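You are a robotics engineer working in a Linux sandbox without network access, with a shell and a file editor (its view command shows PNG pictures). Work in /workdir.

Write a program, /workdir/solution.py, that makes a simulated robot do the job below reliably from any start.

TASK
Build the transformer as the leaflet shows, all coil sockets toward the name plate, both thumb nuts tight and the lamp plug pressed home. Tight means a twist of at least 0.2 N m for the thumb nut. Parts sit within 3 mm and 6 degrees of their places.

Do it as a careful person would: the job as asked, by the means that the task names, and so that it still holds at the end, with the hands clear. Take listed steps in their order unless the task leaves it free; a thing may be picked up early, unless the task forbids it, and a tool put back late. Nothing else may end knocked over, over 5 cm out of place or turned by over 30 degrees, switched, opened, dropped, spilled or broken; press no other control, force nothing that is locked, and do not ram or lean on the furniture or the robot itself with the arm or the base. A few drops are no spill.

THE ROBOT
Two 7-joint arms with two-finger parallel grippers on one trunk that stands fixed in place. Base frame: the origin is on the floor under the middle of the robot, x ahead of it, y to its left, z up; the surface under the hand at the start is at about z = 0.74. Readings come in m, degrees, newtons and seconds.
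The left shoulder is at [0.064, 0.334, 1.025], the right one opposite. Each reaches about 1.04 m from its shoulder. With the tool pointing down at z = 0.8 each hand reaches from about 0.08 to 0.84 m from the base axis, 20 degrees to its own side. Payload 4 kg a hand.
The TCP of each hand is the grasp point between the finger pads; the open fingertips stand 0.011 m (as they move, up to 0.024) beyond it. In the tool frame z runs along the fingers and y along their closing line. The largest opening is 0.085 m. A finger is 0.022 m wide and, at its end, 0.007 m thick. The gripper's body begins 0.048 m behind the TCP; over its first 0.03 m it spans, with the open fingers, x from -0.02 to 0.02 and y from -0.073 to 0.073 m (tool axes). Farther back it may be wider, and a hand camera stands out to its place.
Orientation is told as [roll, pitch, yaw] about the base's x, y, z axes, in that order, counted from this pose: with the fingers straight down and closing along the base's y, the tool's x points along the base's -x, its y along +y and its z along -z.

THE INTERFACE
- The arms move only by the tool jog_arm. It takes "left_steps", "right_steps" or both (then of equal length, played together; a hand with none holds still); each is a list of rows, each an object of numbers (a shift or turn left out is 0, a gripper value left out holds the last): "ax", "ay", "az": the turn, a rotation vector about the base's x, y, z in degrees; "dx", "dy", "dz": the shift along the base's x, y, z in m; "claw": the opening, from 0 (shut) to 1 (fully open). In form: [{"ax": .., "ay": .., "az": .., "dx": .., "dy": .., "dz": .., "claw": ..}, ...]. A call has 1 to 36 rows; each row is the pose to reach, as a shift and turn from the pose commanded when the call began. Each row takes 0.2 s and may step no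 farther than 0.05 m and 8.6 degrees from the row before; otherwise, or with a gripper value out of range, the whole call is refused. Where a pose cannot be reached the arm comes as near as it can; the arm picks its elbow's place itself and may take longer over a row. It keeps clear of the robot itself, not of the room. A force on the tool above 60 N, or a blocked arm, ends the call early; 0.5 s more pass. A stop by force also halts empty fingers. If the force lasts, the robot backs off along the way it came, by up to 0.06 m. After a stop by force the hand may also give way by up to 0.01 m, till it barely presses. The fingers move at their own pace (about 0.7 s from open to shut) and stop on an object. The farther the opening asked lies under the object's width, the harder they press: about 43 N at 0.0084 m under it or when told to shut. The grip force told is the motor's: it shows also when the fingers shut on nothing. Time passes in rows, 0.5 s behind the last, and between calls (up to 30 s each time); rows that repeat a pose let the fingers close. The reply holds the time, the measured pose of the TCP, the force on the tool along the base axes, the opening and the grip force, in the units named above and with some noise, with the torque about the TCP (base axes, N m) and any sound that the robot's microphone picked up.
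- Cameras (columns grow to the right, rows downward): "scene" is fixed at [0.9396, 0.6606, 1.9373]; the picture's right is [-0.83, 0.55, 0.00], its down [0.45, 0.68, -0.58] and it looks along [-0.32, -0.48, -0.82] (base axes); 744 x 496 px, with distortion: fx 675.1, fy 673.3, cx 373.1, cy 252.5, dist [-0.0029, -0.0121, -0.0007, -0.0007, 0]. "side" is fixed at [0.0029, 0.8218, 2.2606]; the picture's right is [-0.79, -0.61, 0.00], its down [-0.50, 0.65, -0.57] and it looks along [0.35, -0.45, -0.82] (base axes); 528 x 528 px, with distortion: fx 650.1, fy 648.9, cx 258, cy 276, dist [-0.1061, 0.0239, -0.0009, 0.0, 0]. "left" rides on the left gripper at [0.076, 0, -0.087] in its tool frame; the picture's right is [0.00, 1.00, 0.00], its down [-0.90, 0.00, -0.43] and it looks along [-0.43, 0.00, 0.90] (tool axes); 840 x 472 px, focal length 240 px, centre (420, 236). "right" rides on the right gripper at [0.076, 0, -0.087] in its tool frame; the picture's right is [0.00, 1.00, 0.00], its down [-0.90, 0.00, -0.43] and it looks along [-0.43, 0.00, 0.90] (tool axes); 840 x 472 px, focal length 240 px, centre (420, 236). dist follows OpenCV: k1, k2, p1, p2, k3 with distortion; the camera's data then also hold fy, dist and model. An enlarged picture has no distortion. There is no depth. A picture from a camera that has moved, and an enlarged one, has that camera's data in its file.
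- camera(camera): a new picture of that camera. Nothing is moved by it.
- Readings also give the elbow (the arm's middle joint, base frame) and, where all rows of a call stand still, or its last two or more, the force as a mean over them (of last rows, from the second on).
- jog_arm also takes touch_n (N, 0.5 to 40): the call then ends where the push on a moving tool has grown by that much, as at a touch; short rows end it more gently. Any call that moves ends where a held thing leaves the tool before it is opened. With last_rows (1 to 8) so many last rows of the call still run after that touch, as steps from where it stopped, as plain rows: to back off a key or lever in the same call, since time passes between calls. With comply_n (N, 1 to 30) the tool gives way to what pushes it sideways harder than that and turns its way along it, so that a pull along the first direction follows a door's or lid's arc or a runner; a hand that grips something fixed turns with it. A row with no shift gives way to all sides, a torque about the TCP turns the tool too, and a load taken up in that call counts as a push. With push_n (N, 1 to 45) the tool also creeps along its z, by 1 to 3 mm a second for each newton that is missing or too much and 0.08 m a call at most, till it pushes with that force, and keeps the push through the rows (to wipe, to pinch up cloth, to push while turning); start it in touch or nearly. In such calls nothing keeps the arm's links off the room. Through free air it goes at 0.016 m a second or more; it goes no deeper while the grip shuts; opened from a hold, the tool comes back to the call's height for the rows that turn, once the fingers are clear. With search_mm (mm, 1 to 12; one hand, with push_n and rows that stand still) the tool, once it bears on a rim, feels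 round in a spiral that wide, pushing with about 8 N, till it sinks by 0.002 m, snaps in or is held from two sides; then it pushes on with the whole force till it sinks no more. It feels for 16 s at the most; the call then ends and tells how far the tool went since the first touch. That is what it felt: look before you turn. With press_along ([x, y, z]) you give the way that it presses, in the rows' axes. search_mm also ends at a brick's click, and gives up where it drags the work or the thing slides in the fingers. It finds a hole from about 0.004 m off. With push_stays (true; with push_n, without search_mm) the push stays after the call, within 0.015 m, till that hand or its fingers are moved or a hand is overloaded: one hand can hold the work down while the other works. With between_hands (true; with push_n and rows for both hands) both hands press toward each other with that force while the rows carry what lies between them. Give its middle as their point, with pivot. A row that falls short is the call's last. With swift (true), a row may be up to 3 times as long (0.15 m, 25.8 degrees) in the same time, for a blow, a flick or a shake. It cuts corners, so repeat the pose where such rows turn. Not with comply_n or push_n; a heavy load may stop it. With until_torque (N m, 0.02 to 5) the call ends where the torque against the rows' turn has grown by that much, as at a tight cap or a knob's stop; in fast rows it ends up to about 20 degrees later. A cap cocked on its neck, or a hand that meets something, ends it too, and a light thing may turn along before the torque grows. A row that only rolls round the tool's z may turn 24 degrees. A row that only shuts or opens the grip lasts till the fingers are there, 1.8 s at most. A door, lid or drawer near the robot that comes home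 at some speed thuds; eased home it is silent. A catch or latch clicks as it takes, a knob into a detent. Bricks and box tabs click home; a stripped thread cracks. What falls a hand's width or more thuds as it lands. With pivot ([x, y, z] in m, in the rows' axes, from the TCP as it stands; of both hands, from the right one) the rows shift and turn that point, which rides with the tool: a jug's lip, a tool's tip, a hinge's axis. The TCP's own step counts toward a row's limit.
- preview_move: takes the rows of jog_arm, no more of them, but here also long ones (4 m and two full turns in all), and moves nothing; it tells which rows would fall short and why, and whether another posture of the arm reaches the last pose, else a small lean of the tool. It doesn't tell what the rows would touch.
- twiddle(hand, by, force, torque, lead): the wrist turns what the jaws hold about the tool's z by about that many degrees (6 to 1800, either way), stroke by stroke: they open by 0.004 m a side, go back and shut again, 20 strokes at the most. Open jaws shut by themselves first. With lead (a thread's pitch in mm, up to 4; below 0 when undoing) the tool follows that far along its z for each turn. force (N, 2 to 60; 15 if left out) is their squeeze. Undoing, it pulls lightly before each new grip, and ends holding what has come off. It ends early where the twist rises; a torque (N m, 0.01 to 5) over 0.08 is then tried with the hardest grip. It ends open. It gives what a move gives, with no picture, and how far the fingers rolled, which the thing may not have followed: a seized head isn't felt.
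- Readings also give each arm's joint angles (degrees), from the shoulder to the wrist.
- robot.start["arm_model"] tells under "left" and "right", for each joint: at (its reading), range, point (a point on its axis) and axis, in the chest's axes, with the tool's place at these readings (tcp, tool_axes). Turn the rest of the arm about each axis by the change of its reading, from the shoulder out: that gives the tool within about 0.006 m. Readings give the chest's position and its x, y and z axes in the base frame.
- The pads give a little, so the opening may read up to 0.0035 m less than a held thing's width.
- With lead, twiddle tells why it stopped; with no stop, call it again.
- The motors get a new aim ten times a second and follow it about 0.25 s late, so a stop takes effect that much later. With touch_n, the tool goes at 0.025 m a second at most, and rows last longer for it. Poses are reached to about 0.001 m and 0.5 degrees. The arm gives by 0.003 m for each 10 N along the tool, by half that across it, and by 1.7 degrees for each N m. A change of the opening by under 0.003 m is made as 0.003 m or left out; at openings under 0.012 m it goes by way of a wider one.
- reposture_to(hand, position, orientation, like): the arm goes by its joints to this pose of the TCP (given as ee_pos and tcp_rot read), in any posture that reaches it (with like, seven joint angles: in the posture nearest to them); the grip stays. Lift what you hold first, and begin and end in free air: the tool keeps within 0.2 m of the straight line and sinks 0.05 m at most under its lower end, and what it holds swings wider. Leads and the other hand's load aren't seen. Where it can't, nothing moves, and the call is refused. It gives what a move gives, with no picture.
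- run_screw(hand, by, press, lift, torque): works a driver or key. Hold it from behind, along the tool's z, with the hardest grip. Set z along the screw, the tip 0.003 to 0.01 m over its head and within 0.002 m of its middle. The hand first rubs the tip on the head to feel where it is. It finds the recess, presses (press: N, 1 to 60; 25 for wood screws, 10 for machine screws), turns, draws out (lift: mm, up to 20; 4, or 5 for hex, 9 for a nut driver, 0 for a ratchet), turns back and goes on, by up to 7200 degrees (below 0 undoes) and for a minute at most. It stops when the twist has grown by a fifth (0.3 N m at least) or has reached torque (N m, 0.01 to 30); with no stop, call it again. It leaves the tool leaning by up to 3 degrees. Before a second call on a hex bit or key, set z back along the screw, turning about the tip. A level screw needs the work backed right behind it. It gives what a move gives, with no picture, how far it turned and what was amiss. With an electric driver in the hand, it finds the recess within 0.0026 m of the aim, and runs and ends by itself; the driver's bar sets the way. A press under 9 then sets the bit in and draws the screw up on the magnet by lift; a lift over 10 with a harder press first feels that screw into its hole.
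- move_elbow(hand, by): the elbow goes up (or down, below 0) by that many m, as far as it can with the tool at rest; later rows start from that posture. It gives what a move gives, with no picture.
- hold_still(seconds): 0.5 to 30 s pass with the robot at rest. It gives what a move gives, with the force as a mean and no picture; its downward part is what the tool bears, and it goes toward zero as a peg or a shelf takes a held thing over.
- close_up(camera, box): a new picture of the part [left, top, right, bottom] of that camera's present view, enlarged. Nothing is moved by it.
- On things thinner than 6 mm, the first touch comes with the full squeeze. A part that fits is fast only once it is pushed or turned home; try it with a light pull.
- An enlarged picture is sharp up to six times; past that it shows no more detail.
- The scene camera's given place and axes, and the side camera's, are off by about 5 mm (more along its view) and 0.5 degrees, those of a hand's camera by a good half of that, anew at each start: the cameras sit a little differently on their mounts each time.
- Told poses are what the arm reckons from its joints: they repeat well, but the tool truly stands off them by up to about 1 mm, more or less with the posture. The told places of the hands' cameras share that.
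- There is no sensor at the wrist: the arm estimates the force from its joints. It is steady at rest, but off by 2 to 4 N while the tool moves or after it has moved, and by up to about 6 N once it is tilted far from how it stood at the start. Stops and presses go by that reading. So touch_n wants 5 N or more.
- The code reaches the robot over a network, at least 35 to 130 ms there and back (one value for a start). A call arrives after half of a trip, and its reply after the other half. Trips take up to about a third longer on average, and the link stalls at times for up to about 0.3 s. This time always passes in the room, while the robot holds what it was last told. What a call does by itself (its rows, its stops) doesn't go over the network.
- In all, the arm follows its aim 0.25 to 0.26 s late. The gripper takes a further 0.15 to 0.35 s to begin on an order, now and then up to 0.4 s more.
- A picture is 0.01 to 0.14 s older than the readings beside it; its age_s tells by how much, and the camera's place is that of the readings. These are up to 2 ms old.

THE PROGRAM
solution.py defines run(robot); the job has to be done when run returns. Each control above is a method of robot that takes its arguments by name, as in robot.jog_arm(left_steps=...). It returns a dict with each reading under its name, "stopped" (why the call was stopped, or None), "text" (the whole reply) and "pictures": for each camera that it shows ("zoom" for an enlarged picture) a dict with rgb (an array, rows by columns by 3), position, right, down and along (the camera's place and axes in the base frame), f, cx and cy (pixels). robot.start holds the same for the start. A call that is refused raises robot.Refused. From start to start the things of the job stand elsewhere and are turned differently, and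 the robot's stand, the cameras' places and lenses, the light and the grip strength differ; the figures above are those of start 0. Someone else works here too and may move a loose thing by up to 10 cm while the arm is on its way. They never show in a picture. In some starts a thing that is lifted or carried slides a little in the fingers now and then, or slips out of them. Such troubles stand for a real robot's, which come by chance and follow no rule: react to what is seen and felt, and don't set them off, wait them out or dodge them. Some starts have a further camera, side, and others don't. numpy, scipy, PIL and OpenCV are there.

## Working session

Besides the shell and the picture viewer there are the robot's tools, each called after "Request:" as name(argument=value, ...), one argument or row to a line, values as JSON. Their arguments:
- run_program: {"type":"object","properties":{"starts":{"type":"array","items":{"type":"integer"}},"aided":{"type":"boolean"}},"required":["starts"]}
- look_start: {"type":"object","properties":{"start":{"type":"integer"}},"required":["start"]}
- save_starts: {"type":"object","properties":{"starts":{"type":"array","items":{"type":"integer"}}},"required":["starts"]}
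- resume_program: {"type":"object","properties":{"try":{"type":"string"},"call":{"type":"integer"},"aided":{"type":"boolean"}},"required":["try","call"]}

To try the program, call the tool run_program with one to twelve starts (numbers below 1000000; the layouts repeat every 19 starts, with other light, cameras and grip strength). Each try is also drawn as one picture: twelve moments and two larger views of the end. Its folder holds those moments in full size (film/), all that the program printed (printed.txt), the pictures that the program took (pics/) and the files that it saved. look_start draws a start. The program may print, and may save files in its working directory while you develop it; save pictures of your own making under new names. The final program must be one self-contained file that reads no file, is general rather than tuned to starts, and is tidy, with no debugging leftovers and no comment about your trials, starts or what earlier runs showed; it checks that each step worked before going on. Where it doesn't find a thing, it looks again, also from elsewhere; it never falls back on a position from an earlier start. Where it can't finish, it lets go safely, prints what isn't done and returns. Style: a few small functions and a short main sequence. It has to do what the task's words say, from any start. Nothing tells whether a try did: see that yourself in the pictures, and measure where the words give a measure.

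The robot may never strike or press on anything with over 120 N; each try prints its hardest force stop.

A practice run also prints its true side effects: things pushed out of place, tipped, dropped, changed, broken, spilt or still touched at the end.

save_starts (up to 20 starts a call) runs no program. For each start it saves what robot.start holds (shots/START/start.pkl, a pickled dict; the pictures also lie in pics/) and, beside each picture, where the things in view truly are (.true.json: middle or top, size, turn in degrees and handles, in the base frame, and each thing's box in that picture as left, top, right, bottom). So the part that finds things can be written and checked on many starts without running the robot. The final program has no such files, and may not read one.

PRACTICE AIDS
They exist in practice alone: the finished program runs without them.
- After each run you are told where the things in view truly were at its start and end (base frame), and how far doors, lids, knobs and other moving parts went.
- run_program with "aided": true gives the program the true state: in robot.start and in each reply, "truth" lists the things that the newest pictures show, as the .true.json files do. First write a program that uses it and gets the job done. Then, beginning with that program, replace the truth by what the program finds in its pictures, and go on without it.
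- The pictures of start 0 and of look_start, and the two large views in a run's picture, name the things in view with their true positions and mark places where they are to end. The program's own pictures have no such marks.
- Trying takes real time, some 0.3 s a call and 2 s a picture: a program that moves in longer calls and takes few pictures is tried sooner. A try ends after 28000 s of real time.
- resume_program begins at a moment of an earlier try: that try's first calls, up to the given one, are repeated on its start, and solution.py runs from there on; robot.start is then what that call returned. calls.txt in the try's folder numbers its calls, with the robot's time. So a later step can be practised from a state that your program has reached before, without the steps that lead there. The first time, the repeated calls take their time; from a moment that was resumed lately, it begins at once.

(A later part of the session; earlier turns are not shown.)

Request:
run_program(
  starts=[19,26,34,38,39,40,41,42,43,44,45,46],
  aided=true,
)

```text
start 19: the program ran to its end; ended at 961 s after 283 calls; force stops 0; side effects: none; picture: runs/021_start19/film.png
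truly, at the start (base frame, m): horseshoe core middle [0.739, 0.243, 0.776], turned -174.0 degrees; red coil middle [0.715, 0.154, 0.764], turned 140.0 degrees; green coil middle [0.755, 0.05, 0.752], turned 74.0 degrees; yellow coil middle [0.597, -0.187, 0.752], turned 168.0 degrees; iron yoke middle [0.522, 0.334, 0.75], turned 81.0 degrees; clamp bar middle [0.448, 0.048, 0.745], turned -152.0 degrees; thumb nut middle [0.613, 0.269, 0.747], turned -151.0 degrees; thumb nut middle [0.608, -0.269, 0.747], turned 101.0 degrees; lamp plug middle [0.437, -0.134, 0.749], turned -129.0 degrees
truly, at the end (base frame, m): horseshoe core middle [0.635, -0.01, 0.788], turned 90.0 degrees; red coil middle [0.631, 0.026, 0.796], turned -90.0 degrees; green coil middle [0.632, -0.045, 0.784], turned -90.0 degrees; yellow coil middle [0.622, -0.044, 0.808], turned -90.0 degrees; iron yoke middle [0.635, -0.01, 0.834], turned -90.0 degrees; clamp bar middle [0.636, -0.01, 0.849], turned -90.0 degrees; thumb nut middle [0.635, 0.072, 0.861], turned -105.0 degrees; thumb nut middle [0.635, -0.092, 0.861], turned 110.0 degrees; lamp plug middle [0.596, -0.044, 0.831], turned 90.0 degrees; blue resistor middle [0.537, 0.607, 0.765], turned -90.0 degrees; white link plug middle [0.599, 0.607, 0.765], turned -90.0 degrees
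green coil: the green coil isn't in the fingers

start 26: the program ran to its end; ended at 1123 s after 351 calls; force stops 0; side effects: none; picture: runs/021_start26/film.png
truly, at the start (base frame, m): horseshoe core middle [0.661, 0.301, 0.776], turned -121.0 degrees; red coil middle [0.521, 0.237, 0.764], turned -96.0 degrees; green coil middle [0.7, 0.053, 0.752], turned 51.0 degrees; yellow coil middle [0.791, -0.299, 0.752], turned -170.0 degrees; iron yoke middle [0.743, 0.245, 0.75], turned 83.0 degrees; clamp bar middle [0.375, 0.007, 0.745], turned -175.0 degrees; thumb nut middle [0.54, 0.314, 0.747], turned 117.0 degrees; thumb nut middle [0.543, -0.137, 0.747], turned -29.0 degrees; lamp plug middle [0.552, -0.304, 0.749], turned 170.0 degrees; lamp holder middle [0.64, -0.24, 0.75], turned -90.0 degrees
truly, at the end (base frame, m): horseshoe core middle [0.585, 0.04, 0.788], turned 89.0 degrees; red coil middle [0.581, 0.074, 0.796], turned -91.0 degrees; green coil middle [0.582, 0.004, 0.784], turned -90.0 degrees; yellow coil middle [0.571, 0.006, 0.808], turned -91.0 degrees; iron yoke middle [0.585, 0.04, 0.834], turned -90.0 degrees; clamp bar middle [0.585, 0.04, 0.849], turned -90.0 degrees; thumb nut middle [0.585, 0.122, 0.861], turned 168.0 degrees; thumb nut middle [0.585, -0.042, 0.861], turned 1.0 degrees; lamp plug middle [0.545, 0.006, 0.831], turned 89.0 degrees; blue resistor middle [0.487, 0.657, 0.765], turned -90.0 degrees; white link plug middle [0.549, 0.657, 0.765], turned -90.0 degrees
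green coil: the left hand didn't get through: stopped in row 7 (left hand): the held thing left the tool; the commanded pose is now the measured one
green coil: the green coil isn't in the fingers
lamp plug: the lamp plug isn't where it was

start 34: the program ran to its end; ended at 1119 s after 375 calls; force stops 0; side effects: none; picture: runs/021_start34/film.png
truly, at the start (base frame, m): horseshoe core middle [0.687, 0.189, 0.776], turned -55.0 degrees; red coil middle [0.549, 0.211, 0.764], turned -111.0 degrees; green coil middle [0.714, -0.028, 0.752], turned -77.0 degrees; yellow coil middle [0.601, -0.413, 0.752], turned 25.0 degrees; iron yoke middle [0.418, 0.062, 0.75], turned 89.0 degrees; clamp bar middle [0.479, 0.049, 0.745], turned 77.0 degrees; thumb nut middle [0.682, 0.083, 0.747], turned 173.0 degrees; thumb nut middle [0.561, -0.18, 0.747], turned 15.0 degrees; lamp plug middle [0.439, -0.175, 0.749], turned -11.0 degrees; lamp holder middle [0.64, -0.29, 0.75], turned -90.0 degrees
truly, at the end (base frame, m): horseshoe core middle [0.585, -0.01, 0.788], turned -90.0 degrees; red coil middle [0.582, 0.025, 0.796], turned -90.0 degrees; green coil middle [0.582, -0.045, 0.784], turned -90.0 degrees; yellow coil middle [0.572, -0.044, 0.808], turned -90.0 degrees; iron yoke middle [0.585, -0.008, 0.834], turned -90.0 degrees; clamp bar middle [0.584, -0.009, 0.849], turned 90.0 degrees; thumb nut middle [0.585, 0.072, 0.861], turned 131.0 degrees; thumb nut middle [0.585, -0.092, 0.861], turned 84.0 degrees; lamp plug middle [0.549, -0.041, 0.829], turned 91.0 degrees; blue resistor middle [0.487, 0.607, 0.765], turned -90.0 degrees; white link plug middle [0.549, 0.607, 0.765], turned -90.0 degrees; black transistor middle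 [0.611, 0.609, 0.765], turned -90.0 degrees; parts holder middle [0.58, 0.64, 0.75], turned -90.0 degrees
lamp plug: the lamp plug isn't seen in its place
lamp plug: the lamp plug isn't seen in its place
lamp plug: the lamp plug isn't seen in its place
lamp plug: the lamp plug isn't seen in its place
lamp plug: the lamp plug isn't seen in its place
lamp plug: the lamp plug isn't seen in its place
lamp plug: the lamp plug isn't seen in its place
the lamp plug can't be built in; not done: lamp plug

start 38: the program ran to its end; ended at 890 s after 243 calls; force stops 0; side effects: none; picture: runs/021_start38/film.png
truly, at the start (base frame, m): horseshoe core middle [0.739, 0.243, 0.776], turned -174.0 degrees; red coil middle [0.715, 0.154, 0.764], turned 140.0 degrees; green coil middle [0.755, 0.05, 0.752], turned 74.0 degrees; yellow coil middle [0.597, -0.187, 0.752], turned 168.0 degrees; iron yoke middle [0.522, 0.334, 0.75], turned 81.0 degrees; clamp bar middle [0.448, 0.048, 0.745], turned -152.0 degrees; thumb nut middle [0.613, 0.269, 0.747], turned -151.0 degrees; thumb nut middle [0.608, -0.269, 0.747], turned 101.0 degrees; lamp plug middle [0.437, -0.134, 0.749], turned -129.0 degrees; blue resistor middle [0.537, 0.607, 0.765], turned -90.0 degrees; white link plug middle [0.599, 0.607, 0.765], turned -90.0 degrees; black transistor middle [0.661, 0.609, 0.765], turned -90.0 degrees; parts holder middle [0.63, 0.64, 0.75], turned -90.0 degrees
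truly, at the end (base frame, m): horseshoe core middle [0.635, -0.01, 0.788], turned 90.0 degrees; red coil middle [0.632, 0.026, 0.796], turned -90.0 degrees; green coil middle [0.632, -0.045, 0.784], turned -90.0 degrees; yellow coil middle [0.622, -0.044, 0.808], turned -90.0 degrees; iron yoke middle [0.635, -0.01, 0.834], turned -90.0 degrees; clamp bar middle [0.636, -0.01, 0.849], turned -90.0 degrees; thumb nut middle [0.635, 0.072, 0.861], turned -103.0 degrees; thumb nut middle [0.635, -0.092, 0.861], turned 105.0 degrees; lamp plug middle [0.596, -0.044, 0.831], turned 90.0 degrees; blue resistor middle [0.537, 0.607, 0.765], turned -90.0 degrees; white link plug middle [0.599, 0.607, 0.765], turned -90.0 degrees

start 39: the program ran to its end; ended at 1043 s after 307 calls; force stops 0; side effects: none; picture: runs/021_start39/film.png
truly, at the start (base frame, m): horseshoe core middle [0.771, 0.247, 0.776], turned -102.0 degrees; red coil middle [0.734, -0.102, 0.764], turned 105.0 degrees; green coil middle [0.666, -0.332, 0.752], turned -83.0 degrees; yellow coil middle [0.555, -0.223, 0.752], turned -178.0 degrees; iron yoke middle [0.57, 0.213, 0.75], turned -70.0 degrees; clamp bar middle [0.419, 0.047, 0.745], turned 42.0 degrees; thumb nut middle [0.73, 0.414, 0.747], turned -146.0 degrees; thumb nut middle [0.771, 0.071, 0.747], turned -164.0 degrees; lamp plug middle [0.66, -0.101, 0.749], turned 27.0 degrees
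truly, at the end (base frame, m): horseshoe core middle [0.635, 0.041, 0.788], turned 90.0 degrees; red coil middle [0.632, 0.075, 0.796], turned -90.0 degrees; green coil middle [0.632, 0.005, 0.784], turned -90.0 degrees; yellow coil middle [0.622, 0.006, 0.808], turned -91.0 degrees; iron yoke middle [0.635, 0.04, 0.834], turned -90.0 degrees; clamp bar middle [0.635, 0.039, 0.849], turned 90.0 degrees; thumb nut middle [0.635, -0.042, 0.861], turned -118.0 degrees; thumb nut middle [0.635, 0.122, 0.861], turned -153.0 degrees; lamp plug middle [0.596, 0.007, 0.831], turned 89.0 degrees; blue resistor middle [0.537, 0.657, 0.765], turned -90.0 degrees
red coil: the red coil isn't where it was

start 40: the program ran to its end; ended at 933 s after 273 calls; force stops 0; side effects: none; picture: runs/021_start40/film.png
truly, at the start (base frame, m): horseshoe core middle [0.611, 0.287, 0.776], turned -110.0 degrees; red coil middle [0.761, 0.161, 0.764], turned -90.0 degrees; green coil middle [0.364, -0.095, 0.752], turned 73.0 degrees; yellow coil middle [0.558, -0.379, 0.752], turned 26.0 degrees; iron yoke middle [0.717, -0.173, 0.75], turned -136.0 degrees; clamp bar middle [0.483, 0.069, 0.745], turned 37.0 degrees; thumb nut middle [0.543, 0.175, 0.747], turned 176.0 degrees; thumb nut middle [0.526, -0.288, 0.747], turned 155.0 degrees; lamp plug middle [0.371, -0.244, 0.749], turned -58.0 degrees; lamp holder middle [0.64, -0.39, 0.75], turned -90.0 degrees; blue resistor middle [0.487, 0.507, 0.765], turned -90.0 degrees; white link plug middle [0.549, 0.507, 0.765], turned -90.0 degrees; black transistor middle [0.611, 0.509, 0.765], turned -90.0 degrees; parts holder middle [0.58, 0.54, 0.75], turned -90.0 degrees; transformer leaflet middle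 [0.887, -0.157, 0.873], turned -87.0 degrees
truly, at the end (base frame, m): horseshoe core middle [0.585, -0.11, 0.788], turned 90.0 degrees; red coil middle [0.581, -0.076, 0.796], turned -90.0 degrees; green coil middle [0.582, -0.146, 0.784], turned -90.0 degrees; yellow coil middle [0.572, -0.145, 0.808], turned -90.0 degrees; iron yoke middle [0.586, -0.11, 0.834], turned 90.0 degrees; clamp bar middle [0.585, -0.111, 0.849], turned 90.0 degrees; thumb nut middle [0.585, -0.028, 0.861], turned 122.0 degrees; thumb nut middle [0.585, -0.192, 0.861], turned -136.0 degrees; lamp plug middle [0.546, -0.145, 0.831], turned 90.0 degrees; blue resistor middle [0.487, 0.507, 0.765], turned -90.0 degrees; white link plug middle [0.549, 0.507, 0.765], turned -90.0 degrees; parts holder middle [0.58, 0.54, 0.75], turned -90.0 degrees; black transistor middle [0.611, 0.509, 0.765], turned -90.0 degrees

start 41: the program ran to its end; ended at 1224 s after 386 calls; force stops 0; side effects: none; picture: runs/021_start41/film.png
truly, at the start (base frame, m): horseshoe core middle [0.671, -0.087, 0.776], turned -94.0 degrees; red coil middle [0.549, 0.117, 0.764], turned 151.0 degrees; green coil middle [0.554, -0.244, 0.752], turned -156.0 degrees; yellow coil middle [0.437, -0.186, 0.752], turned 104.0 degrees; iron yoke middle [0.629, 0.293, 0.75], turned 34.0 degrees; clamp bar middle [0.373, 0.118, 0.745], turned -31.0 degrees; thumb nut middle [0.727, 0.103, 0.747], turned 115.0 degrees; thumb nut middle [0.462, -0.076, 0.747], turned -100.0 degrees; lamp plug middle [0.624, -0.471, 0.749], turned -176.0 degrees
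truly, at the end (base frame, m): horseshoe core middle [0.585, -0.06, 0.788], turned -90.0 degrees; red coil middle [0.581, -0.026, 0.796], turned -90.0 degrees; green coil middle [0.582, -0.096, 0.784], turned -90.0 degrees; yellow coil middle [0.572, -0.095, 0.808], turned -91.0 degrees; iron yoke middle [0.585, -0.06, 0.834], turned -90.0 degrees; clamp bar middle [0.585, -0.06, 0.849], turned -90.0 degrees; thumb nut middle [0.585, -0.142, 0.861], turned -65.0 degrees; thumb nut middle [0.585, 0.022, 0.861], turned 113.0 degrees; lamp plug middle [0.546, -0.094, 0.831], turned 89.0 degrees; blue resistor middle [0.487, 0.557, 0.765], turned -90.0 degrees; white link plug middle [0.549, 0.557, 0.765], turned -90.0 degrees; black transistor middle [0.611, 0.559, 0.765], turned -90.0 degrees; parts holder middle [0.58, 0.59, 0.75], turned -90.0 degrees
core: the core isn't in the fingers
green coil: the right hand didn't get through: stopped in row 13 (right hand): the held thing left the tool; the commanded pose is now the measured one
left nut: the left nut isn't in the fingers

start 42: the program ran to its end; ended at 914 s after 254 calls; force stops 0; side effects: none; picture: runs/021_start42/film.png
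truly, at the start (base frame, m): horseshoe core middle [0.606, 0.327, 0.776], turned 36.0 degrees; red coil middle [0.631, 0.429, 0.764], turned 10.0 degrees; green coil middle [0.533, 0.215, 0.752], turned -1.0 degrees; yellow coil middle [0.487, -0.087, 0.752], turned -106.0 degrees; iron yoke middle [0.775, 0.229, 0.75], turned -9.0 degrees; clamp bar middle [0.761, -0.027, 0.745], turned 111.0 degrees; thumb nut middle [0.496, 0.312, 0.747], turned 50.0 degrees; thumb nut middle [0.468, -0.184, 0.747], turned -11.0 degrees; lamp plug middle [0.544, -0.307, 0.749], turned -110.0 degrees
truly, at the end (base frame, m): horseshoe core middle [0.635, 0.04, 0.788], turned -90.0 degrees; red coil middle [0.631, 0.075, 0.796], turned -90.0 degrees; green coil middle [0.632, 0.004, 0.784], turned -90.0 degrees; yellow coil middle [0.622, 0.004, 0.808], turned -89.0 degrees; iron yoke middle [0.635, 0.04, 0.834], turned -90.0 degrees; clamp bar middle [0.636, 0.041, 0.849], turned 90.0 degrees; thumb nut middle [0.635, 0.122, 0.861], turned -118.0 degrees; thumb nut middle [0.635, -0.042, 0.861], turned 47.0 degrees; lamp plug middle [0.595, 0.003, 0.831], turned 91.0 degrees; blue resistor middle [0.537, 0.657, 0.765], turned -90.0 degrees
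left nut: the left nut isn't in the fingers

start 43: the program ran to its end; ended at 861 s after 236 calls; force stops 0; side effects: none; picture: runs/021_start43/film.png
truly, at the start (base frame, m): horseshoe core middle [0.428, 0.032, 0.776], turned 42.0 degrees; red coil middle [0.702, 0.049, 0.764], turned -72.0 degrees; green coil middle [0.593, -0.174, 0.752], turned -119.0 degrees; yellow coil middle [0.539, -0.289, 0.752], turned 132.0 degrees; iron yoke middle [0.389, 0.234, 0.75], turned 98.0 degrees; clamp bar middle [0.414, -0.164, 0.745], turned -3.0 degrees; thumb nut middle [0.604, 0.277, 0.747], turned -105.0 degrees; thumb nut middle [0.432, -0.102, 0.747], turned 30.0 degrees; lamp plug middle [0.728, -0.159, 0.749], turned -152.0 degrees; lamp holder middle [0.64, -0.29, 0.75], turned -90.0 degrees
truly, at the end (base frame, m): horseshoe core middle [0.585, -0.009, 0.788], turned 90.0 degrees; red coil middle [0.582, 0.025, 0.796], turned -90.0 degrees; green coil middle [0.582, -0.044, 0.784], turned -90.0 degrees; yellow coil middle [0.572, -0.044, 0.808], turned -90.0 degrees; iron yoke middle [0.585, -0.01, 0.834], turned -90.0 degrees; clamp bar middle [0.585, -0.011, 0.849], turned -90.0 degrees; thumb nut middle [0.585, 0.072, 0.861], turned -130.0 degrees; thumb nut middle [0.585, -0.092, 0.861], turned 53.0 degrees; lamp plug middle [0.546, -0.044, 0.831], turned 90.0 degrees; blue resistor middle [0.487, 0.607, 0.765], turned -90.0 degrees; white link plug middle [0.549, 0.607, 0.765], turned -90.0 degrees; black transistor middle [0.611, 0.609, 0.765], turned -90.0 degrees; parts holder middle [0.58, 0.64, 0.75], turned -90.0 degrees

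start 44: the program ran to its end; ended at 876 s after 238 calls; force stops 0; side effects: none; picture: runs/021_start44/film.png
truly, at the start (base frame, m): horseshoe core middle [0.671, 0.362, 0.776], turned -125.0 degrees; red coil middle [0.652, 0.184, 0.764], turned 30.0 degrees; green coil middle [0.728, -0.146, 0.752], turned -86.0 degrees; yellow coil middle [0.629, -0.447, 0.752], turned -63.0 degrees; iron yoke middle [0.463, 0.085, 0.75], turned -5.0 degrees; clamp bar middle [0.435, -0.009, 0.745], turned 21.0 degrees; thumb nut middle [0.503, 0.148, 0.747], turned 154.0 degrees; thumb nut middle [0.67, -0.251, 0.747], turned 106.0 degrees; lamp plug middle [0.508, -0.165, 0.749], turned -180.0 degrees; lamp holder middle [0.69, -0.34, 0.75], turned -90.0 degrees
truly, at the end (base frame, m): horseshoe core middle [0.635, -0.06, 0.788], turned 90.0 degrees; red coil middle [0.632, -0.025, 0.796], turned -90.0 degrees; green coil middle [0.632, -0.096, 0.784], turned -90.0 degrees; yellow coil middle [0.621, -0.096, 0.808], turned -90.0 degrees; iron yoke middle [0.636, -0.06, 0.834], turned 90.0 degrees; clamp bar middle [0.636, -0.061, 0.849], turned 90.0 degrees; thumb nut middle [0.635, 0.022, 0.861], turned 97.0 degrees; thumb nut middle [0.635, -0.142, 0.861], turned 154.0 degrees; lamp plug middle [0.596, -0.096, 0.831], turned 90.0 degrees; blue resistor middle [0.537, 0.557, 0.765], turned -90.0 degrees; white link plug middle [0.599, 0.557, 0.765], turned -90.0 degrees

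start 45: the program ran to its end; ended at 1182 s after 357 calls; force stops 0; side effects: none; picture: runs/021_start45/film.png
truly, at the start (base frame, m): horseshoe core middle [0.661, 0.301, 0.776], turned -121.0 degrees; red coil middle [0.522, 0.236, 0.764], turned -96.0 degrees; green coil middle [0.701, 0.053, 0.752], turned 51.0 degrees; yellow coil middle [0.791, -0.3, 0.752], turned -170.0 degrees; iron yoke middle [0.743, 0.245, 0.75], turned 83.0 degrees; clamp bar middle [0.375, 0.007, 0.745], turned -175.0 degrees; thumb nut middle [0.54, 0.313, 0.747], turned 117.0 degrees; thumb nut middle [0.543, -0.137, 0.747], turned -29.0 degrees; lamp plug middle [0.552, -0.305, 0.749], turned 170.0 degrees
truly, at the end (base frame, m): horseshoe core middle [0.585, 0.04, 0.788], turned 90.0 degrees; red coil middle [0.581, 0.075, 0.796], turned -90.0 degrees; green coil middle [0.583, 0.004, 0.784], turned -91.0 degrees; yellow coil middle [0.572, 0.005, 0.808], turned -90.0 degrees; iron yoke middle [0.586, 0.04, 0.834], turned -90.0 degrees; clamp bar middle [0.585, 0.04, 0.849], turned -90.0 degrees; thumb nut middle [0.585, 0.122, 0.861], turned 176.0 degrees; thumb nut middle [0.585, -0.042, 0.861], turned 2.0 degrees; lamp plug middle [0.546, 0.005, 0.831], turned 90.0 degrees; blue resistor middle [0.487, 0.657, 0.765], turned -90.0 degrees; white link plug middle [0.549, 0.657, 0.765], turned -90.0 degrees
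red coil: the red coil isn't in the fingers
lamp plug: the lamp plug doesn't go into its place

start 46: the program ran to its end; ended at 1284 s after 434 calls; force stops 11, the hardest at 982 N; side effects: tf lamp on the floor; picture: runs/021_start46/film.png
truly, at the start (base frame, m): horseshoe core middle [0.731, 0.135, 0.776], turned 96.0 degrees; red coil middle [0.614, 0.331, 0.764], turned 4.0 degrees; green coil middle [0.761, -0.242, 0.752], turned 61.0 degrees; yellow coil middle [0.643, -0.336, 0.752], turned -105.0 degrees; iron yoke middle [0.546, 0.23, 0.75], turned -52.0 degrees; clamp bar middle [0.445, 0.098, 0.745], turned -19.0 degrees; thumb nut middle [0.805, 0.117, 0.747], turned -115.0 degrees; thumb nut middle [0.756, -0.028, 0.747], turned 165.0 degrees; lamp plug middle [0.563, -0.125, 0.749], turned -35.0 degrees
truly, at the end (base frame, m): horseshoe core middle [0.635, 0.04, 0.788], turned 90.0 degrees; red coil middle [0.631, 0.075, 0.796], turned -90.0 degrees; green coil middle [0.632, 0.006, 0.784], turned -91.0 degrees; yellow coil middle [0.622, 0.005, 0.808], turned -90.0 degrees; iron yoke middle [0.634, 0.04, 0.834], turned -90.0 degrees; clamp bar middle [0.635, 0.04, 0.849], turned 90.0 degrees; thumb nut middle [0.635, 0.122, 0.861], turned -163.0 degrees; thumb nut middle [0.635, -0.042, 0.861], turned 164.0 degrees; lamp plug middle [-2.347, 2.565, 0.009], turned 31.0 degrees; blue resistor middle [0.537, 0.657, 0.765], turned -90.0 degrees
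lamp plug: the lamp plug isn't seen in its place
lamp plug: the lamp plug isn't seen in its place
lamp plug: the lamp plug isn't seen in its place
lamp plug: the lamp plug isn't seen in its place
lamp plug: the lamp plug isn't seen in its place
lamp plug: the lamp plug isn't seen in its place
lamp plug: the lamp plug isn't seen in its place
the lamp plug can't be built in; not done: lamp plug
```

```bash
cd /workdir && awk '/^== lamp plug/{f=1} f' runs/021_start46/log.txt | grep -v "truth" | sed -E 's/ q\[[^]]*\]//' | cut -c1-300 | head -70
```

```text
== lamp plug
checkpoint 230
   plan lamp plug at [ 569.  -115.1  745.1] [ 52.5 -90.    0. ]: right w38 [ 560.4 -126.2  761.3] [ 0.  -0.  52.5] -> [500.4  41.1 764.6] [-0. -0.  0.] 0.2s
  #231 t868.3 r jog_15  -> [ 560.  -126.   830.8] [ 0.  -0.  52.6] F[ 2.7 -0.1  2.8] M[ 0.04  0.52 -0.02] g85.0/0.1 L0.34 
  #232 look right f=1022
     best PLUG of 4 #0 q=0.89 e=72/11 [ 567.9 -116.4  745. ] [ 179.31  -89.98 -123.85] d=[-0.59 -1.61 -0.1 ] 0.4s
   plan lamp plug at [ 567.9 -116.4  745. ] [ 179.31  -89.98 -123.85]: right w38 [ 560.  -127.9  761.3] [ 0.    0.   55.46] -> [500.4  41.1 764.7] [-0.    0.02  0.  ] 0.2s
  #233 t871.3 r jog_7  -> [ 560.6 -127.9  796.6] [ 0.  -0.  55.3] F[ 1.3 -0.4 -0.2] M[0.01 0.25 0.04] g56.6/0.0 L0.34 
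  #234 t874.6 r jog_14 {'touch_n': 10} -> [ 560.  -128.6  761.5] [ 0.  -0.  55.3] F[ 1.8 -1.1  0.7] M[0.2  0.46 0.08] g56.6/0.1 L0.35 
  #235 t876.6 r jog_4  -> [ 560.  -128.6  761.6] [ 0.  -0.  55.8] F[ 2.  -0.6  1.4] M[0.12 0.43 0.05] g37.8/47.0 L0.35 
  #236 look right f=970
     best PLUG of 5 #1 q=0.77 e=53/-23 [-17.   -0.1  18.5] [ -9.57  89.11 -10.  ] d=[-2.96 -0.16  2.39] 0.2s
  #237 t878.7 r jog_6  -> [ 560.1 -127.8  796. ] [ 0.  -0.  55.8] F[ 2.3 -0.5 -1.3] M[0.03 0.42 0.05] g37.8/48.0 L0.34 
  #238 t883.9 r jog_22  -> [529.6 -45.5 796.6] [   0.     0.4 -156.4] F[1.5 0.4 1.3] M[0.03 0.31 0.04] g37.8/47.3 L0.29 
  #239 t888.2 r jog_19  -> [502.8  28.8 796.7] [ -0.3   0.8 -22.8] F[ 1.9  0.6 -0.1] M[-0.18  0.38  0.04] g37.8/47.4 L0.26 
  #240 t890.2 r jog_7  -> [497.6  40.6 799.9] [-0.2  0.8 -0.9] F[2.1 0.9 0.5] M[-0.16  0.37 -0.05] g37.8/47.2 L0.26 
  #241 t893.5 r jog_14 {'touch_n': 10} -> [497.8  41.8 766.6] [-0.2  0.8 -0.5] F[ 0.2 -0.1  0.5] M[ 0.04  0.12 -0.08] g37.8/46.8 L0.27 
  #242 t895.1 r jog_4  -> [497.8  41.7 766.5] [-0.2  0.8  0.1] F[0.  0.2 0.5] M[ 0.03  0.1  -0.01] g46.8/0.1 L0.27 
  #243 t897.2 r jog_8  -> [497.7  41.8 816.9] [-0.2  0.8  0. ] F[ 1.2 -0.4  0.6] M[ 0.02  0.24 -0.06] g46.8/0.0 L0.26 
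   plan lamp plug at [514.4  41.1 748.4] [  0. -90.   0.]: right w38 [489.9  41.1 760.3] [  0. -45.   0.] -> [582.    6.  841.1] [   0.08   44.84 -179.85] 0.1s
  #244 t899.0 r jog_6  -> [492.   40.9 828.1] [  0.2 -31.6  -0.4] F[2.2 1.4 0.5] M[-0.31  0.42 -0.04] g85.0/0.1 L0.33 
  #245 t900.9 r jog_6  -> [489.9  41.4 829.9] [  0.3 -44.7  -0.4] F[1.  1.1 0.9] M[-0.19  0.34 -0.06] g85.0/0.0 L0.38 
  #246 look right f=1010
     best PLUG of 4 #0 q=0.61 e=33/-11 [509.4  41.8 748.3] [ 55.59 -89.98 -54.27] d=[-5.01  0.48 -0.13] 0.3s
   plan lamp plug at [509.4  41.8 748.3] [ 55.59 -89.98 -54.27]: right w38 [484.9  41.3 760.3] [  0.   -45.     1.32] -> [581.8   6.  841.1] [   0.08   44.83 -179.83] 0.0s
  #247 t903.8 r jog_7  -> [484.8  40.8 795. ] [  0.3 -45.2   1.1] F[1.6 2.1 0.2] M[-0.26  0.41 -0.07] g56.6/0.1 L0.40 
  #248 t907.1 r jog_14 {'touch_n': 10} -> [485.2  41.6 760.6] [ -0.7 -45.    1.8] F[1.8 0.9 1.5] M[-0.19  0.6  -0.03] g56.6/0.1 L0.42 
  #249 t909.1 r jog_4  -> [484.6  42.1 762.3] [ -0.3 -45.2   1.6] F[2.5 2.2 3.9] M[-0.15  0.64 -0.14] g37.8/47.9 L0.42 
  #250 look right f=1436
     best PLUG of 5 #2 q=0.72 e=49/32 [-7.2  0.1 34.2] [-179.94   38.94 -179.97] d=[0.84 0.05 7.64] 0.2s
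  #251 t911.1 r jog_6  -> [484.6  41.7 795.4] [ -0.5 -45.1   1.7] F[0.7 0.2 1.5] M[-0.1   0.56  0.  ] g37.8/47.9 L0.41 
  #252 t914.0 r jog_10  -> [515.9  30.7 820.4] [ -0.2 -16.9 -59. ] F[ 2.3 -0.7 -0.8] M[0.13 0.47 0.  ] g37.8/47.7 L0.35 
  #253 t916.2 r jog_8  -> [539.7  20.5 892.6] [   0.     4.8 -106.1] F[3.6 0.  1. ] M[-0.07  0.7   0.01] g37.8/48.1 L0.27 
  #254 t918.0 r jog_6  -> [561.2  12.4 901.7] [   0.2   23.6 -146.3] F[ 1.1  0.5 -0.3] M[-0.02  0.28 -0.07] g37.8/47.5 L0.27 
  #255 t919.7 r jog_6  -> [578.1   5.9 892.9] [   0.1   38.7 -179.8] F[1.1 1.  2.1] M[-0.22  0.56 -0.08] g37.8/47.7 L0.41 
  #256 t920.9 r jog_3  -> [578.2   5.7 892.8] [   0.1   38.7 -179.8] F[1.  0.9 2. ] M[-0.2   0.55 -0.06] g37.8/47.4 L0.41 
  #257 look right f=666
     best PLUG of 5 #2 q=0.64 e=35/33 [-9.8  0.2 36.3] [-179.91   39.64 -179.93] d=[-2.49  0.11  2.23] 0.2s
     fit YELLOW q=0.58 x=[ 1.79 -1.28  0.1   0.01 -0.03 -0.64] n=156 0.1s
  #258 t923.0 r jog_6  -> [580.3   4.3 870.2] [  -0.    39.8 -179.9] F[1.3 1.7 1.3] M[-0.2   0.54 -0.01] g37.8/48.4 L0.43 
  #259 t925.3 r jog_9 {'touch_n': 18} -> [580.6   5.  860.1] [ -0.3  39.2 179.9] F[-0.3  0.6  7. ] M[-0.29  0.52  0.02] g37.8/47.6 L0.43 
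  #260 t927.5 r jog_4  -> [580.5   5.  860.4] [ -0.3  39.2 180. ] F[1.5 1.6 1.9] M[-0.27  0.5   0.  ] g46.8/0.0 L0.43 
  #261 t929.6 r jog_8  -> [580.5   4.4 906.7] [ -0.3  39.2 179.9] F[ 1.4  1.  -1.1] M[-0.11  0.11  0.02] g46.8/0.0 L0.40 
  #262 t930.8 r jog_3  -> [580.6   4.3 909.7] [ -0.3  39.2 180. ] F[ 2.2  0.4 -0.1] M[-0.05  0.32 -0.12] g46.8/0.1 L0.40 
  #263 t934.0 r jog_10  -> [585.3   5.  909.6] [  -0.2   24.8 -115. ] F[-0.1  1.7  1.3] M[ 0.01  0.05 -0.06] g85.0/0.1 L0.16 
  #264 t935.3 r jog_4  -> [587.8   5.4 909.1] [ -0.3  18.7 -86.2] F[ 1.2  1.2 -0.5] M[-0.04  0.23  0.15] g85.0/0.0 L0.17 
  #265 t936.7 r jog_4  -> [589.    6.6 907.6] [ -0.1  12.5 -57.2] F[ 0.4 -0.8  1.7] M[ 0.12  0.28 -0.07] g85.0/0.2 L0.21 
  #266 t938.2 r jog_5  -> [591.5   7.3 907.7] [ -0.2   4.6 -21.2] F[2.2 0.5 0.1] M[-0.05  0.41  0.07] g85.0/0.1 L0.25 
  #267 t940.0 r jog_6  -> [594.1   6.6 907.2] [ 0.1 -0.  -0.1] F[1.4 0.7 0.9] M[-0.24  0.35 -0.05] g85.0/0.0 L0.24 
  #268 t940.7 r jog_1  -> [594.1   6.6 907. ] [ 0.1 -0.  -0.1] F[1.2 0.6 0.9] M[-0.22  0.32 -0.03] g85.0/0.0 L0.24 
  #269 look right f=727
     fit YELLOW q=0.90 x=[-0.74 -0.25  0.68 -0.01 -0.24 -0.6 ] n=217 0.1s
     best PLUG of 4 #2 q=0.60 e=29/17 [593.5   4.5 828. ] [0.28 0.37 0.48] d=[ 0.25 -0.76 12.36] 0.2s
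   in seat [ 0.2 -0.7 12.4] [0.19 0.3  0.27]
  #270 t943.7 r jog_6  -> [593.8   6.  903. ] [-0.2 -0.1  0.2] F[ 1.8 -0.4  0.7] M[-0.03  0.42  0.  ] g20.3/0.0 L0.24 
  #271 t946.8 r jog_13 {'touch_n': 6} -> [594.5   4.5 870.9] [-0.2 -0.1  0.2] F[2.1 0.1 0.4] M[-0.08  0.35 -0.01] g20.3/0.0 L0.24 
  #272 t947.9 r jog_10 {'push_n': 20, 'press_along': [0, 0, -1]} -> [595.    5.3 870.4] [ 0.1 -0.1  0.1] F[2.5 0.2 2.5] M[-0.17  0.51  0.05] g20.3/0.0 L0.24 stopped in row 3 (right hand): the force on the tool passed its limit at 146 N (the readings are from after the stop); the commanded pose is no
  #273 t949.0 r jog_10 {'push_n': 25, 'press_along': [0, 0, -1]} -> [595.4   4.5 862.8] [-0.1 -0.6  0.1] F[ 0.1 -0.7  2.2] M[ 0.15  0.27 -0.03] g20.3/0.2 L0.24 stopped in row 4 (right hand): the force on the tool passed its limit at 104 N (the readings are from after the stop); the commanded pose is
  #274 t950.0 r jog_10 {'push_n': 30, 'press_along': [0, 0, -1]} -> [595.7   7.  870.9] [-0.1 -1.1  0.2] F[ 0.5 -0.9  2.3] M[ 0.15  0.16 -0.09] g20.3/0.0 L0.24 stopped in row 2 (right hand): the force on the tool passed its limit at 121 N (the readings are from after the stop); the commanded pose is
  #275 t951.5 r jog_10 {'push_n': 35, 'press_along': [0, 0, -1]} -> [592.9   7.  863.5] [-0.4 -0.5  0.1] F[ 3.  -1.1  9.1] M[ 0.23 -1.98 -0.32] g20.3/0.3 L0.24 stopped in row 3 (right hand): the force on the tool passed its limit at 164 N (the readings are from after the stop); the commanded pose is
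  #276 t952.7 r jog_10 {'push_n': 40, 'press_along': [0, 0, -1]} -> [588.7   9.7 863. ] [ 0.1 -1.   0.4] F[-0.2  1.8  1.4] M[-0.26  0.1  -0.03] g20.3/0.0 L0.24 stopped in row 4 (right hand): the force on the tool passed its limit at 137 N (the readings are from after the stop); the commanded pose is
  #277 t954.0 r jog_10 {'push_n': 45, 'press_along': [0, 0, -1]} -> [580.9  16.5 865.4] [ 0.6 -1.4  1. ] F[-10.9   2.2   3.8] M[-0.12 -0.73  0.24] g20.7/0.0 L0.24 stopped in row 4 (right hand): the force on the tool passed its limit at 119 N (the readings are from after the stop); the commanded pose
  #278 t954.8 r jog_7  -> [580.5  17.3 864.2] [ 0.6 -1.8  0.9] F[-5.5 -0.6  3.2] M[-0.08 -0.37  0.05] g28.9/25.9 L0.24 stopped in row 1 (right hand): the force on the tool passed its limit at 335 N (the readings are from after the stop); the commanded pose is now the m |S
  #279 t956.8 r jog_7  -> [584.5  17.2 908.3] [ 0.5 -1.6  0.8] F[1.7 0.6 0.2] M[-0.21  0.44  0.02] g28.9/25.6 L0.24 
  #280 t959.6 r jog_6  -> [594.3   5.6 906.8] [ 0.1 -0.   0.2] F[ 1.8  1.  -0.9] M[-0.26  0.32 -0.06] g85.0/0.0 L0.24 
  #281 look right f=727
     fit YELLOW q=0.88 x=[-0.4   0.15  0.74  0.   -0.15 -1.22] n=217 0.1s
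     best PLUG of 4 #2 q=0.58 e=20/19 [593.8   6.6 824.6] [-0.05  0.22 -0.7 ] d=[0.06 0.73 8.81] 0.2s
   in seat [0.  0.7 8.8] [-0.15  0.05 -0.3 ]
  #282 t961.7 r jog_6  -> [593.8   7.  905.8] [ 0.1 -0.   0.2] F[ 1.4  0.6 -0.8] M[-0.2   0.23 -0.03] g85.0/0.0 L0.24 
```

```bash
cd /workdir && awk '/^== lamp plug/{f=1} f' runs/021_start34/log.txt | grep -v "truth" | sed -E 's/ q\[[^]]*\]//' | cut -c1-300 | head -56
```

```text
== lamp plug
checkpoint 190
   plan lamp plug at [ 433.9 -183.6  749.4] [-105.  -90.    0.]: left w38 [ 439.4 -162.9  765.6] [ 0. 30. 75.] -> [527.8 -43.2 841.8] [  0.08 -59.92  -0.08] 0.0s
  #191 t750.3 l jog_9  -> [ 468.6 -147.9  862.4] [-0.3 24.  74. ] F[ 0.  -0.6 -1.9] M[ 0.08  0.14 -0.08] g85.3/0.1 L0.32 
  #192 t752.1 l jog_6  -> [ 439.1 -162.4  835.7] [-0.1 29.8 75. ] F[ 0.9 -0.8 -0.9] M[ 0.08  0.12 -0.11] g85.3/0.0 L0.31 
  #193 look left f=1051
     best PLUG of 4 #2 q=0.72 e=72/54 [ 440.6 -163.3  749.4] [171.59 -90.   -92.5 ] d=[2.16 0.42 0.03] 0.3s
   plan lamp plug at [ 440.6 -163.3  749.4] [171.59 -90.   -92.5 ]: right w38 [ 436.  -187.4  764.5] [  0.   -45.    79.09] -> [529.  -43.8 845.3] [ -0.16  44.84 179.91] 0.0s
  #194 t754.5 l jog_7  -> [414.7 -52.9 880.1] [ 0.  25.  93.6] F[ 1.4 -0.8 -1.8] M[ 0.16  0.17 -0.21] g85.3/0.1 L0.26 
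  #195 t756.4 l jog_6  -> [390.2  56.8 917.8] [ -0.3  19.6 111.9] F[ 0.2 -1.5 -1.5] M[ 0.17  0.18 -0.07] g85.3/0.0 L0.22 
  #196 t757.9 l jog_5  -> [369.3 149.4 949.3] [ -0.2  15.1 127.7] F[ 0.1 -0.9 -1.2] M[ 0.19  0.18 -0.07] g85.3/0.0 L0.20 
  #197 t759.4 l jog_4  -> [352.9 221.4 974.3] [  0.   11.5 140. ] F[ 0.8 -0.1 -1.5] M[0.13 0.13 0.03] g85.3/0.1 L0.18 
  #198 t760.9 l jog_4  -> [336.2 294.8 999.4] [  0.1   8.  152.3] F[-0.4 -1.8 -1.5] M[ 0.31  0.06 -0.03] g85.3/0.0 L0.19 
  #199 t762.3 l jog_4  -> [ 320.3  367.8 1025.3] [  0.    4.7 164.4] F[-0.5 -0.7 -1. ] M[ 0.2   0.02 -0.06] g85.3/0.2 L0.19 
  #200 t763.6 l jog_4  -> [ 303.8  441.5 1049.7] [  0.    1.3 177. ] F[-0.2 -0.5 -1.5] M[ 0.15  0.   -0.05] g85.3/0.1 L0.20 
  #201 t765.0 l jog_4  -> [ 299.5  459.3 1049.9] [ -0.3   0.4 180. ] F[ 0.9 -2.3 -1.2] M[ 0.41  0.19 -0.01] g85.3/0.0 L0.19 
  #202 t765.7 l jog_1  -> [ 299.5  459.3 1050. ] [ -0.3   0.4 180. ] F[ 1.  -2.3 -1.2] M[ 0.42  0.2  -0.01] g85.3/0.0 L0.19 
  #203 t767.3 r jog_5  -> [ 328.  -402.4 1015.8] [ -0.1  -9.6 158.8] F[ 0.8 -1.2  2.2] M[ 0.22 -0.07  0.02] g85.3/0.2 L0.18 
  #204 t768.7 r jog_4  -> [ 356.6 -345.3  970.6] [ -0.1 -18.9 137.4] F[ 0.6 -2.3  2.4] M[ 0.15 -0.02  0.01] g85.3/0.0 L0.15 
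  #205 t769.8 r jog_3  -> [ 378.5 -303.   936.3] [  0.1 -26.2 121.4] F[ 0.5 -2.4  2.3] M[ 0.25 -0.07 -0.07] g85.3/0.1 L0.14 
  #206 t771.0 r jog_3  -> [ 400.2 -260.   902.4] [ -0.2 -33.3 105.7] F[ 0.9 -1.2  0.1] M[0.06 0.04 0.15] g85.3/0.1 L0.13 
  #207 t772.1 r jog_3  -> [ 421.4 -216.4  868.2] [ -0.1 -40.5  89.9] F[ 0.7 -0.5  1.7] M[-0.23  0.02 -0.05] g85.3/0.1 L0.10 
  #208 t773.1 r jog_2  -> [ 436.2 -188.1  845.2] [ -0.5 -44.9  79.3] F[ 2.1 -1.1 -0.2] M[0.08 0.23 0.19] g85.3/0.1 L0.07 
  #209 t774.1 r move {'hand': 'right', 'by': 0.3} -> [ 435.9 -187.6  845.6] [ -0.6 -45.   79.4] F[ 1.1 -2.5  0.1] M[0.23 0.1  0.05] g85.3/0.0 L0.09 right hand out of reach, approached as far as the arm can: row 1 
  #210 t775.1 r jog_2  -> [ 435.7 -187.6  834.3] [ -0.6 -45.   79.4] F[ 4.3 -1.8  1.2] M[0.05 0.21 0.49] g85.3/0.1 L0.08 
  #211 t776.0 r jog_2  -> [ 435.9 -187.7  834.5] [ -0.6 -45.   79.4] F[ 4.3 -1.8  1.2] M[0.04 0.2  0.48] g85.3/0.1 L0.08 
  #212 look right f=1032
     best PLUG of 4 #0 q=0.84 e=51/9 [ 442.  -163.6  748.9] [ -0.05 -89.95  79.2 ] d=[ 1.34 -0.29 -0.52] 0.3s
   plan lamp plug at [ 442.  -163.6  748.9] [ -0.05 -89.95  79.2 ]: right w38 [ 437.3 -187.6  764.5] [  0.   -45.    79.15] -> [528.5 -43.8 845.3] [ -0.16  44.78 179.91] 0.0s
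  #213 t778.0 r jog_2  -> [ 436.9 -188.1  834.7] [  0.1 -45.1  78.9] F[2.7 0.9 0.2] M[-0.15  0.08  0.26] g56.4/0.0 L0.08 
  #214 t779.0 r jog_2  -> [ 436.9 -187.8  799.4] [  0.2 -45.2  79. ] F[ 2.5 -1.3  0.3] M[0.04 0.15 0.36] g56.4/0.0 L0.06 
  #215 t780.0 r jog_2  -> [ 436.9 -187.8  799.4] [  0.2 -45.1  78.9] F[ 2.6 -1.6  0.2] M[0.08 0.18 0.4 ] g56.4/0.0 L0.06 
  #216 t780.7 r jog_1  -> [ 437.  -187.8  799.4] [  0.2 -45.1  79. ] F[ 2.6 -1.6  0.2] M[0.06 0.2  0.4 ] g56.4/0.1 L0.06 
  #217 t784.1 r jog_14 {'touch_n': 10} -> [ 437.3 -187.5  765.1] [  0.2 -45.1  78.9] F[ 2.5 -2.1  0.7] M[0.09 0.2  0.32] g56.4/0.0 L0.04 
  #218 t786.0 r jog_4  -> [ 437.3 -187.5  765.2] [  0.2 -45.1  78.9] F[ 2.6 -2.   0.9] M[0.09 0.19 0.31] g38.1/35.4 L0.04 
  #219 look right f=1442
     best PLUG of 5 #2 q=0.86 e=50/-5 [-4.7 -0.1 31. ] [179.98  38.37 179.92] d=[ 0.66 -0.09  1.78] 0.2s
  #220 t788.1 r jog_6  -> [ 437.6 -187.2  799.4] [  0.2 -45.1  79. ] F[ 2.6 -2.  -0.2] M[0.21 0.08 0.19] g38.1/34.8 L0.06 
  #221 t789.3 r jog_2  -> [ 442.4 -179.6  804.6] [ -0.2 -40.4  84.9] F[ 2.5 -0.7  1. ] M[-0.09  0.13  0.25] g38.1/35.1 L0.11 
  #222 t790.4 r jog_2  -> [ 452.9 -163.3  807.1] [  0.1 -31.   96.1] F[ 1.8 -2.2  0.2] M[0.22 0.24 0.  ] g38.1/35.2 L0.19 
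  #223 t791.9 r jog_4  -> [ 473.2 -131.7  834.1] [  0.1 -12.5 118.5] F[ 1.6 -1.2  0.6] M[ 0.23  0.13 -0.2 ] g38.1/35.5 L0.29 
  #224 t793.9 r jog_7  -> [503.3 -83.6 897.8] [ -0.1  15.4 152.1] F[ 1.4 -0.3  0.9] M[ 0.23  0.09 -0.06] g38.1/35.2 L0.36 
  #225 t796.2 r jog_9  -> [528.9 -44.2 893.6] [ -0.2  38.6 180. ] F[0.9 0.3 2. ] M[ 0.08  0.39 -0.09] g38.1/34.8 L0.43 
  #226 look right f=658
     best PLUG of 5 #2 q=0.69 e=41/6 [-5.6  0.1 31.5] [179.95  38.91 179.94] d=[-0.8   0.19  0.56] 0.2s
     fit YELLOW q=0.79 x=[ 0.26 -0.18  0.58  0.03 -0.45  0.46] n=65 0.1s
  #227 t798.6 r jog_7  -> [528.8 -43.6 868.9] [   0.1   39.  -179.8] F[ 1.  -0.1  2.4] M[0.19 0.24 0.05] g38.1/34.8 L0.46 
  #228 t800.9 r jog_9 {'touch_n': 18} -> [528.  -41.8 859. ] [ -0.2  39.8 179.4] F[-3.1 -0.6 10.9] M[0.13 0.21 0.05] g38.1/34.7 L0.48 
  #229 t803.1 r jog_4  -> [528.  -41.8 858.5] [ -0.2  39.7 179.5] F[1.7 0.4 1.3] M[0.15 0.21 0.09] g46.7/0.0 L0.48 
  #230 t805.2 r jog_8  -> [529.1 -42.6 905.3] [ -0.2  39.7 179.5] F[2.6 0.5 0.2] M[ 0.13  0.17 -0.09] g46.7/0.1 L0.43 
  #231 t806.4 r jog_3  -> [528.1 -41.8 908.2] [ -0.2  39.7 179.5] F[1.  0.7 1.5] M[ 0.12  0.03 -0.02] g46.7/0.0 L0.42 
  #232 t810.5 r jog_10  -> [532.7 -42.4 908.4] [  -0.3   25.3 -115.4] F[ 2.7 -0.8  1.3] M[0.05 0.22 0.13] g85.3/0.0 L0.14 
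  #233 t812.4 r jog_3  -> [535.1 -43.4 910.2] [  0.   20.6 -93.7] F[ 0.9 -0.2  0.7] M[ 0.02  0.12 -0.04] g85.3/0.1 L0.13 
  #234 t813.7 r jog_3  -> [537.4 -42.7 909.9] [ -0.1  15.6 -72.1] F[-0.9  0.5  1.5] M[-0.24 -0.19 -0.05] g85.3/0.0 L0.15 
  #235 t814.9 r jog_3  -> [539.4 -43.2 910.3] [ -0.2  10.9 -50.5] F[ 0.1 -0.7  1.2] M[ 0.   -0.03 -0.06] g85.3/0.0 L0.18 
  #236 t816.2 r jog_4  -> [541.8 -43.4 910.5] [ -0.1   4.4 -21.4] F[0.4 0.5 0.6] M[0.09 0.07 0.16] g85.3/0.0 L0.21 
```

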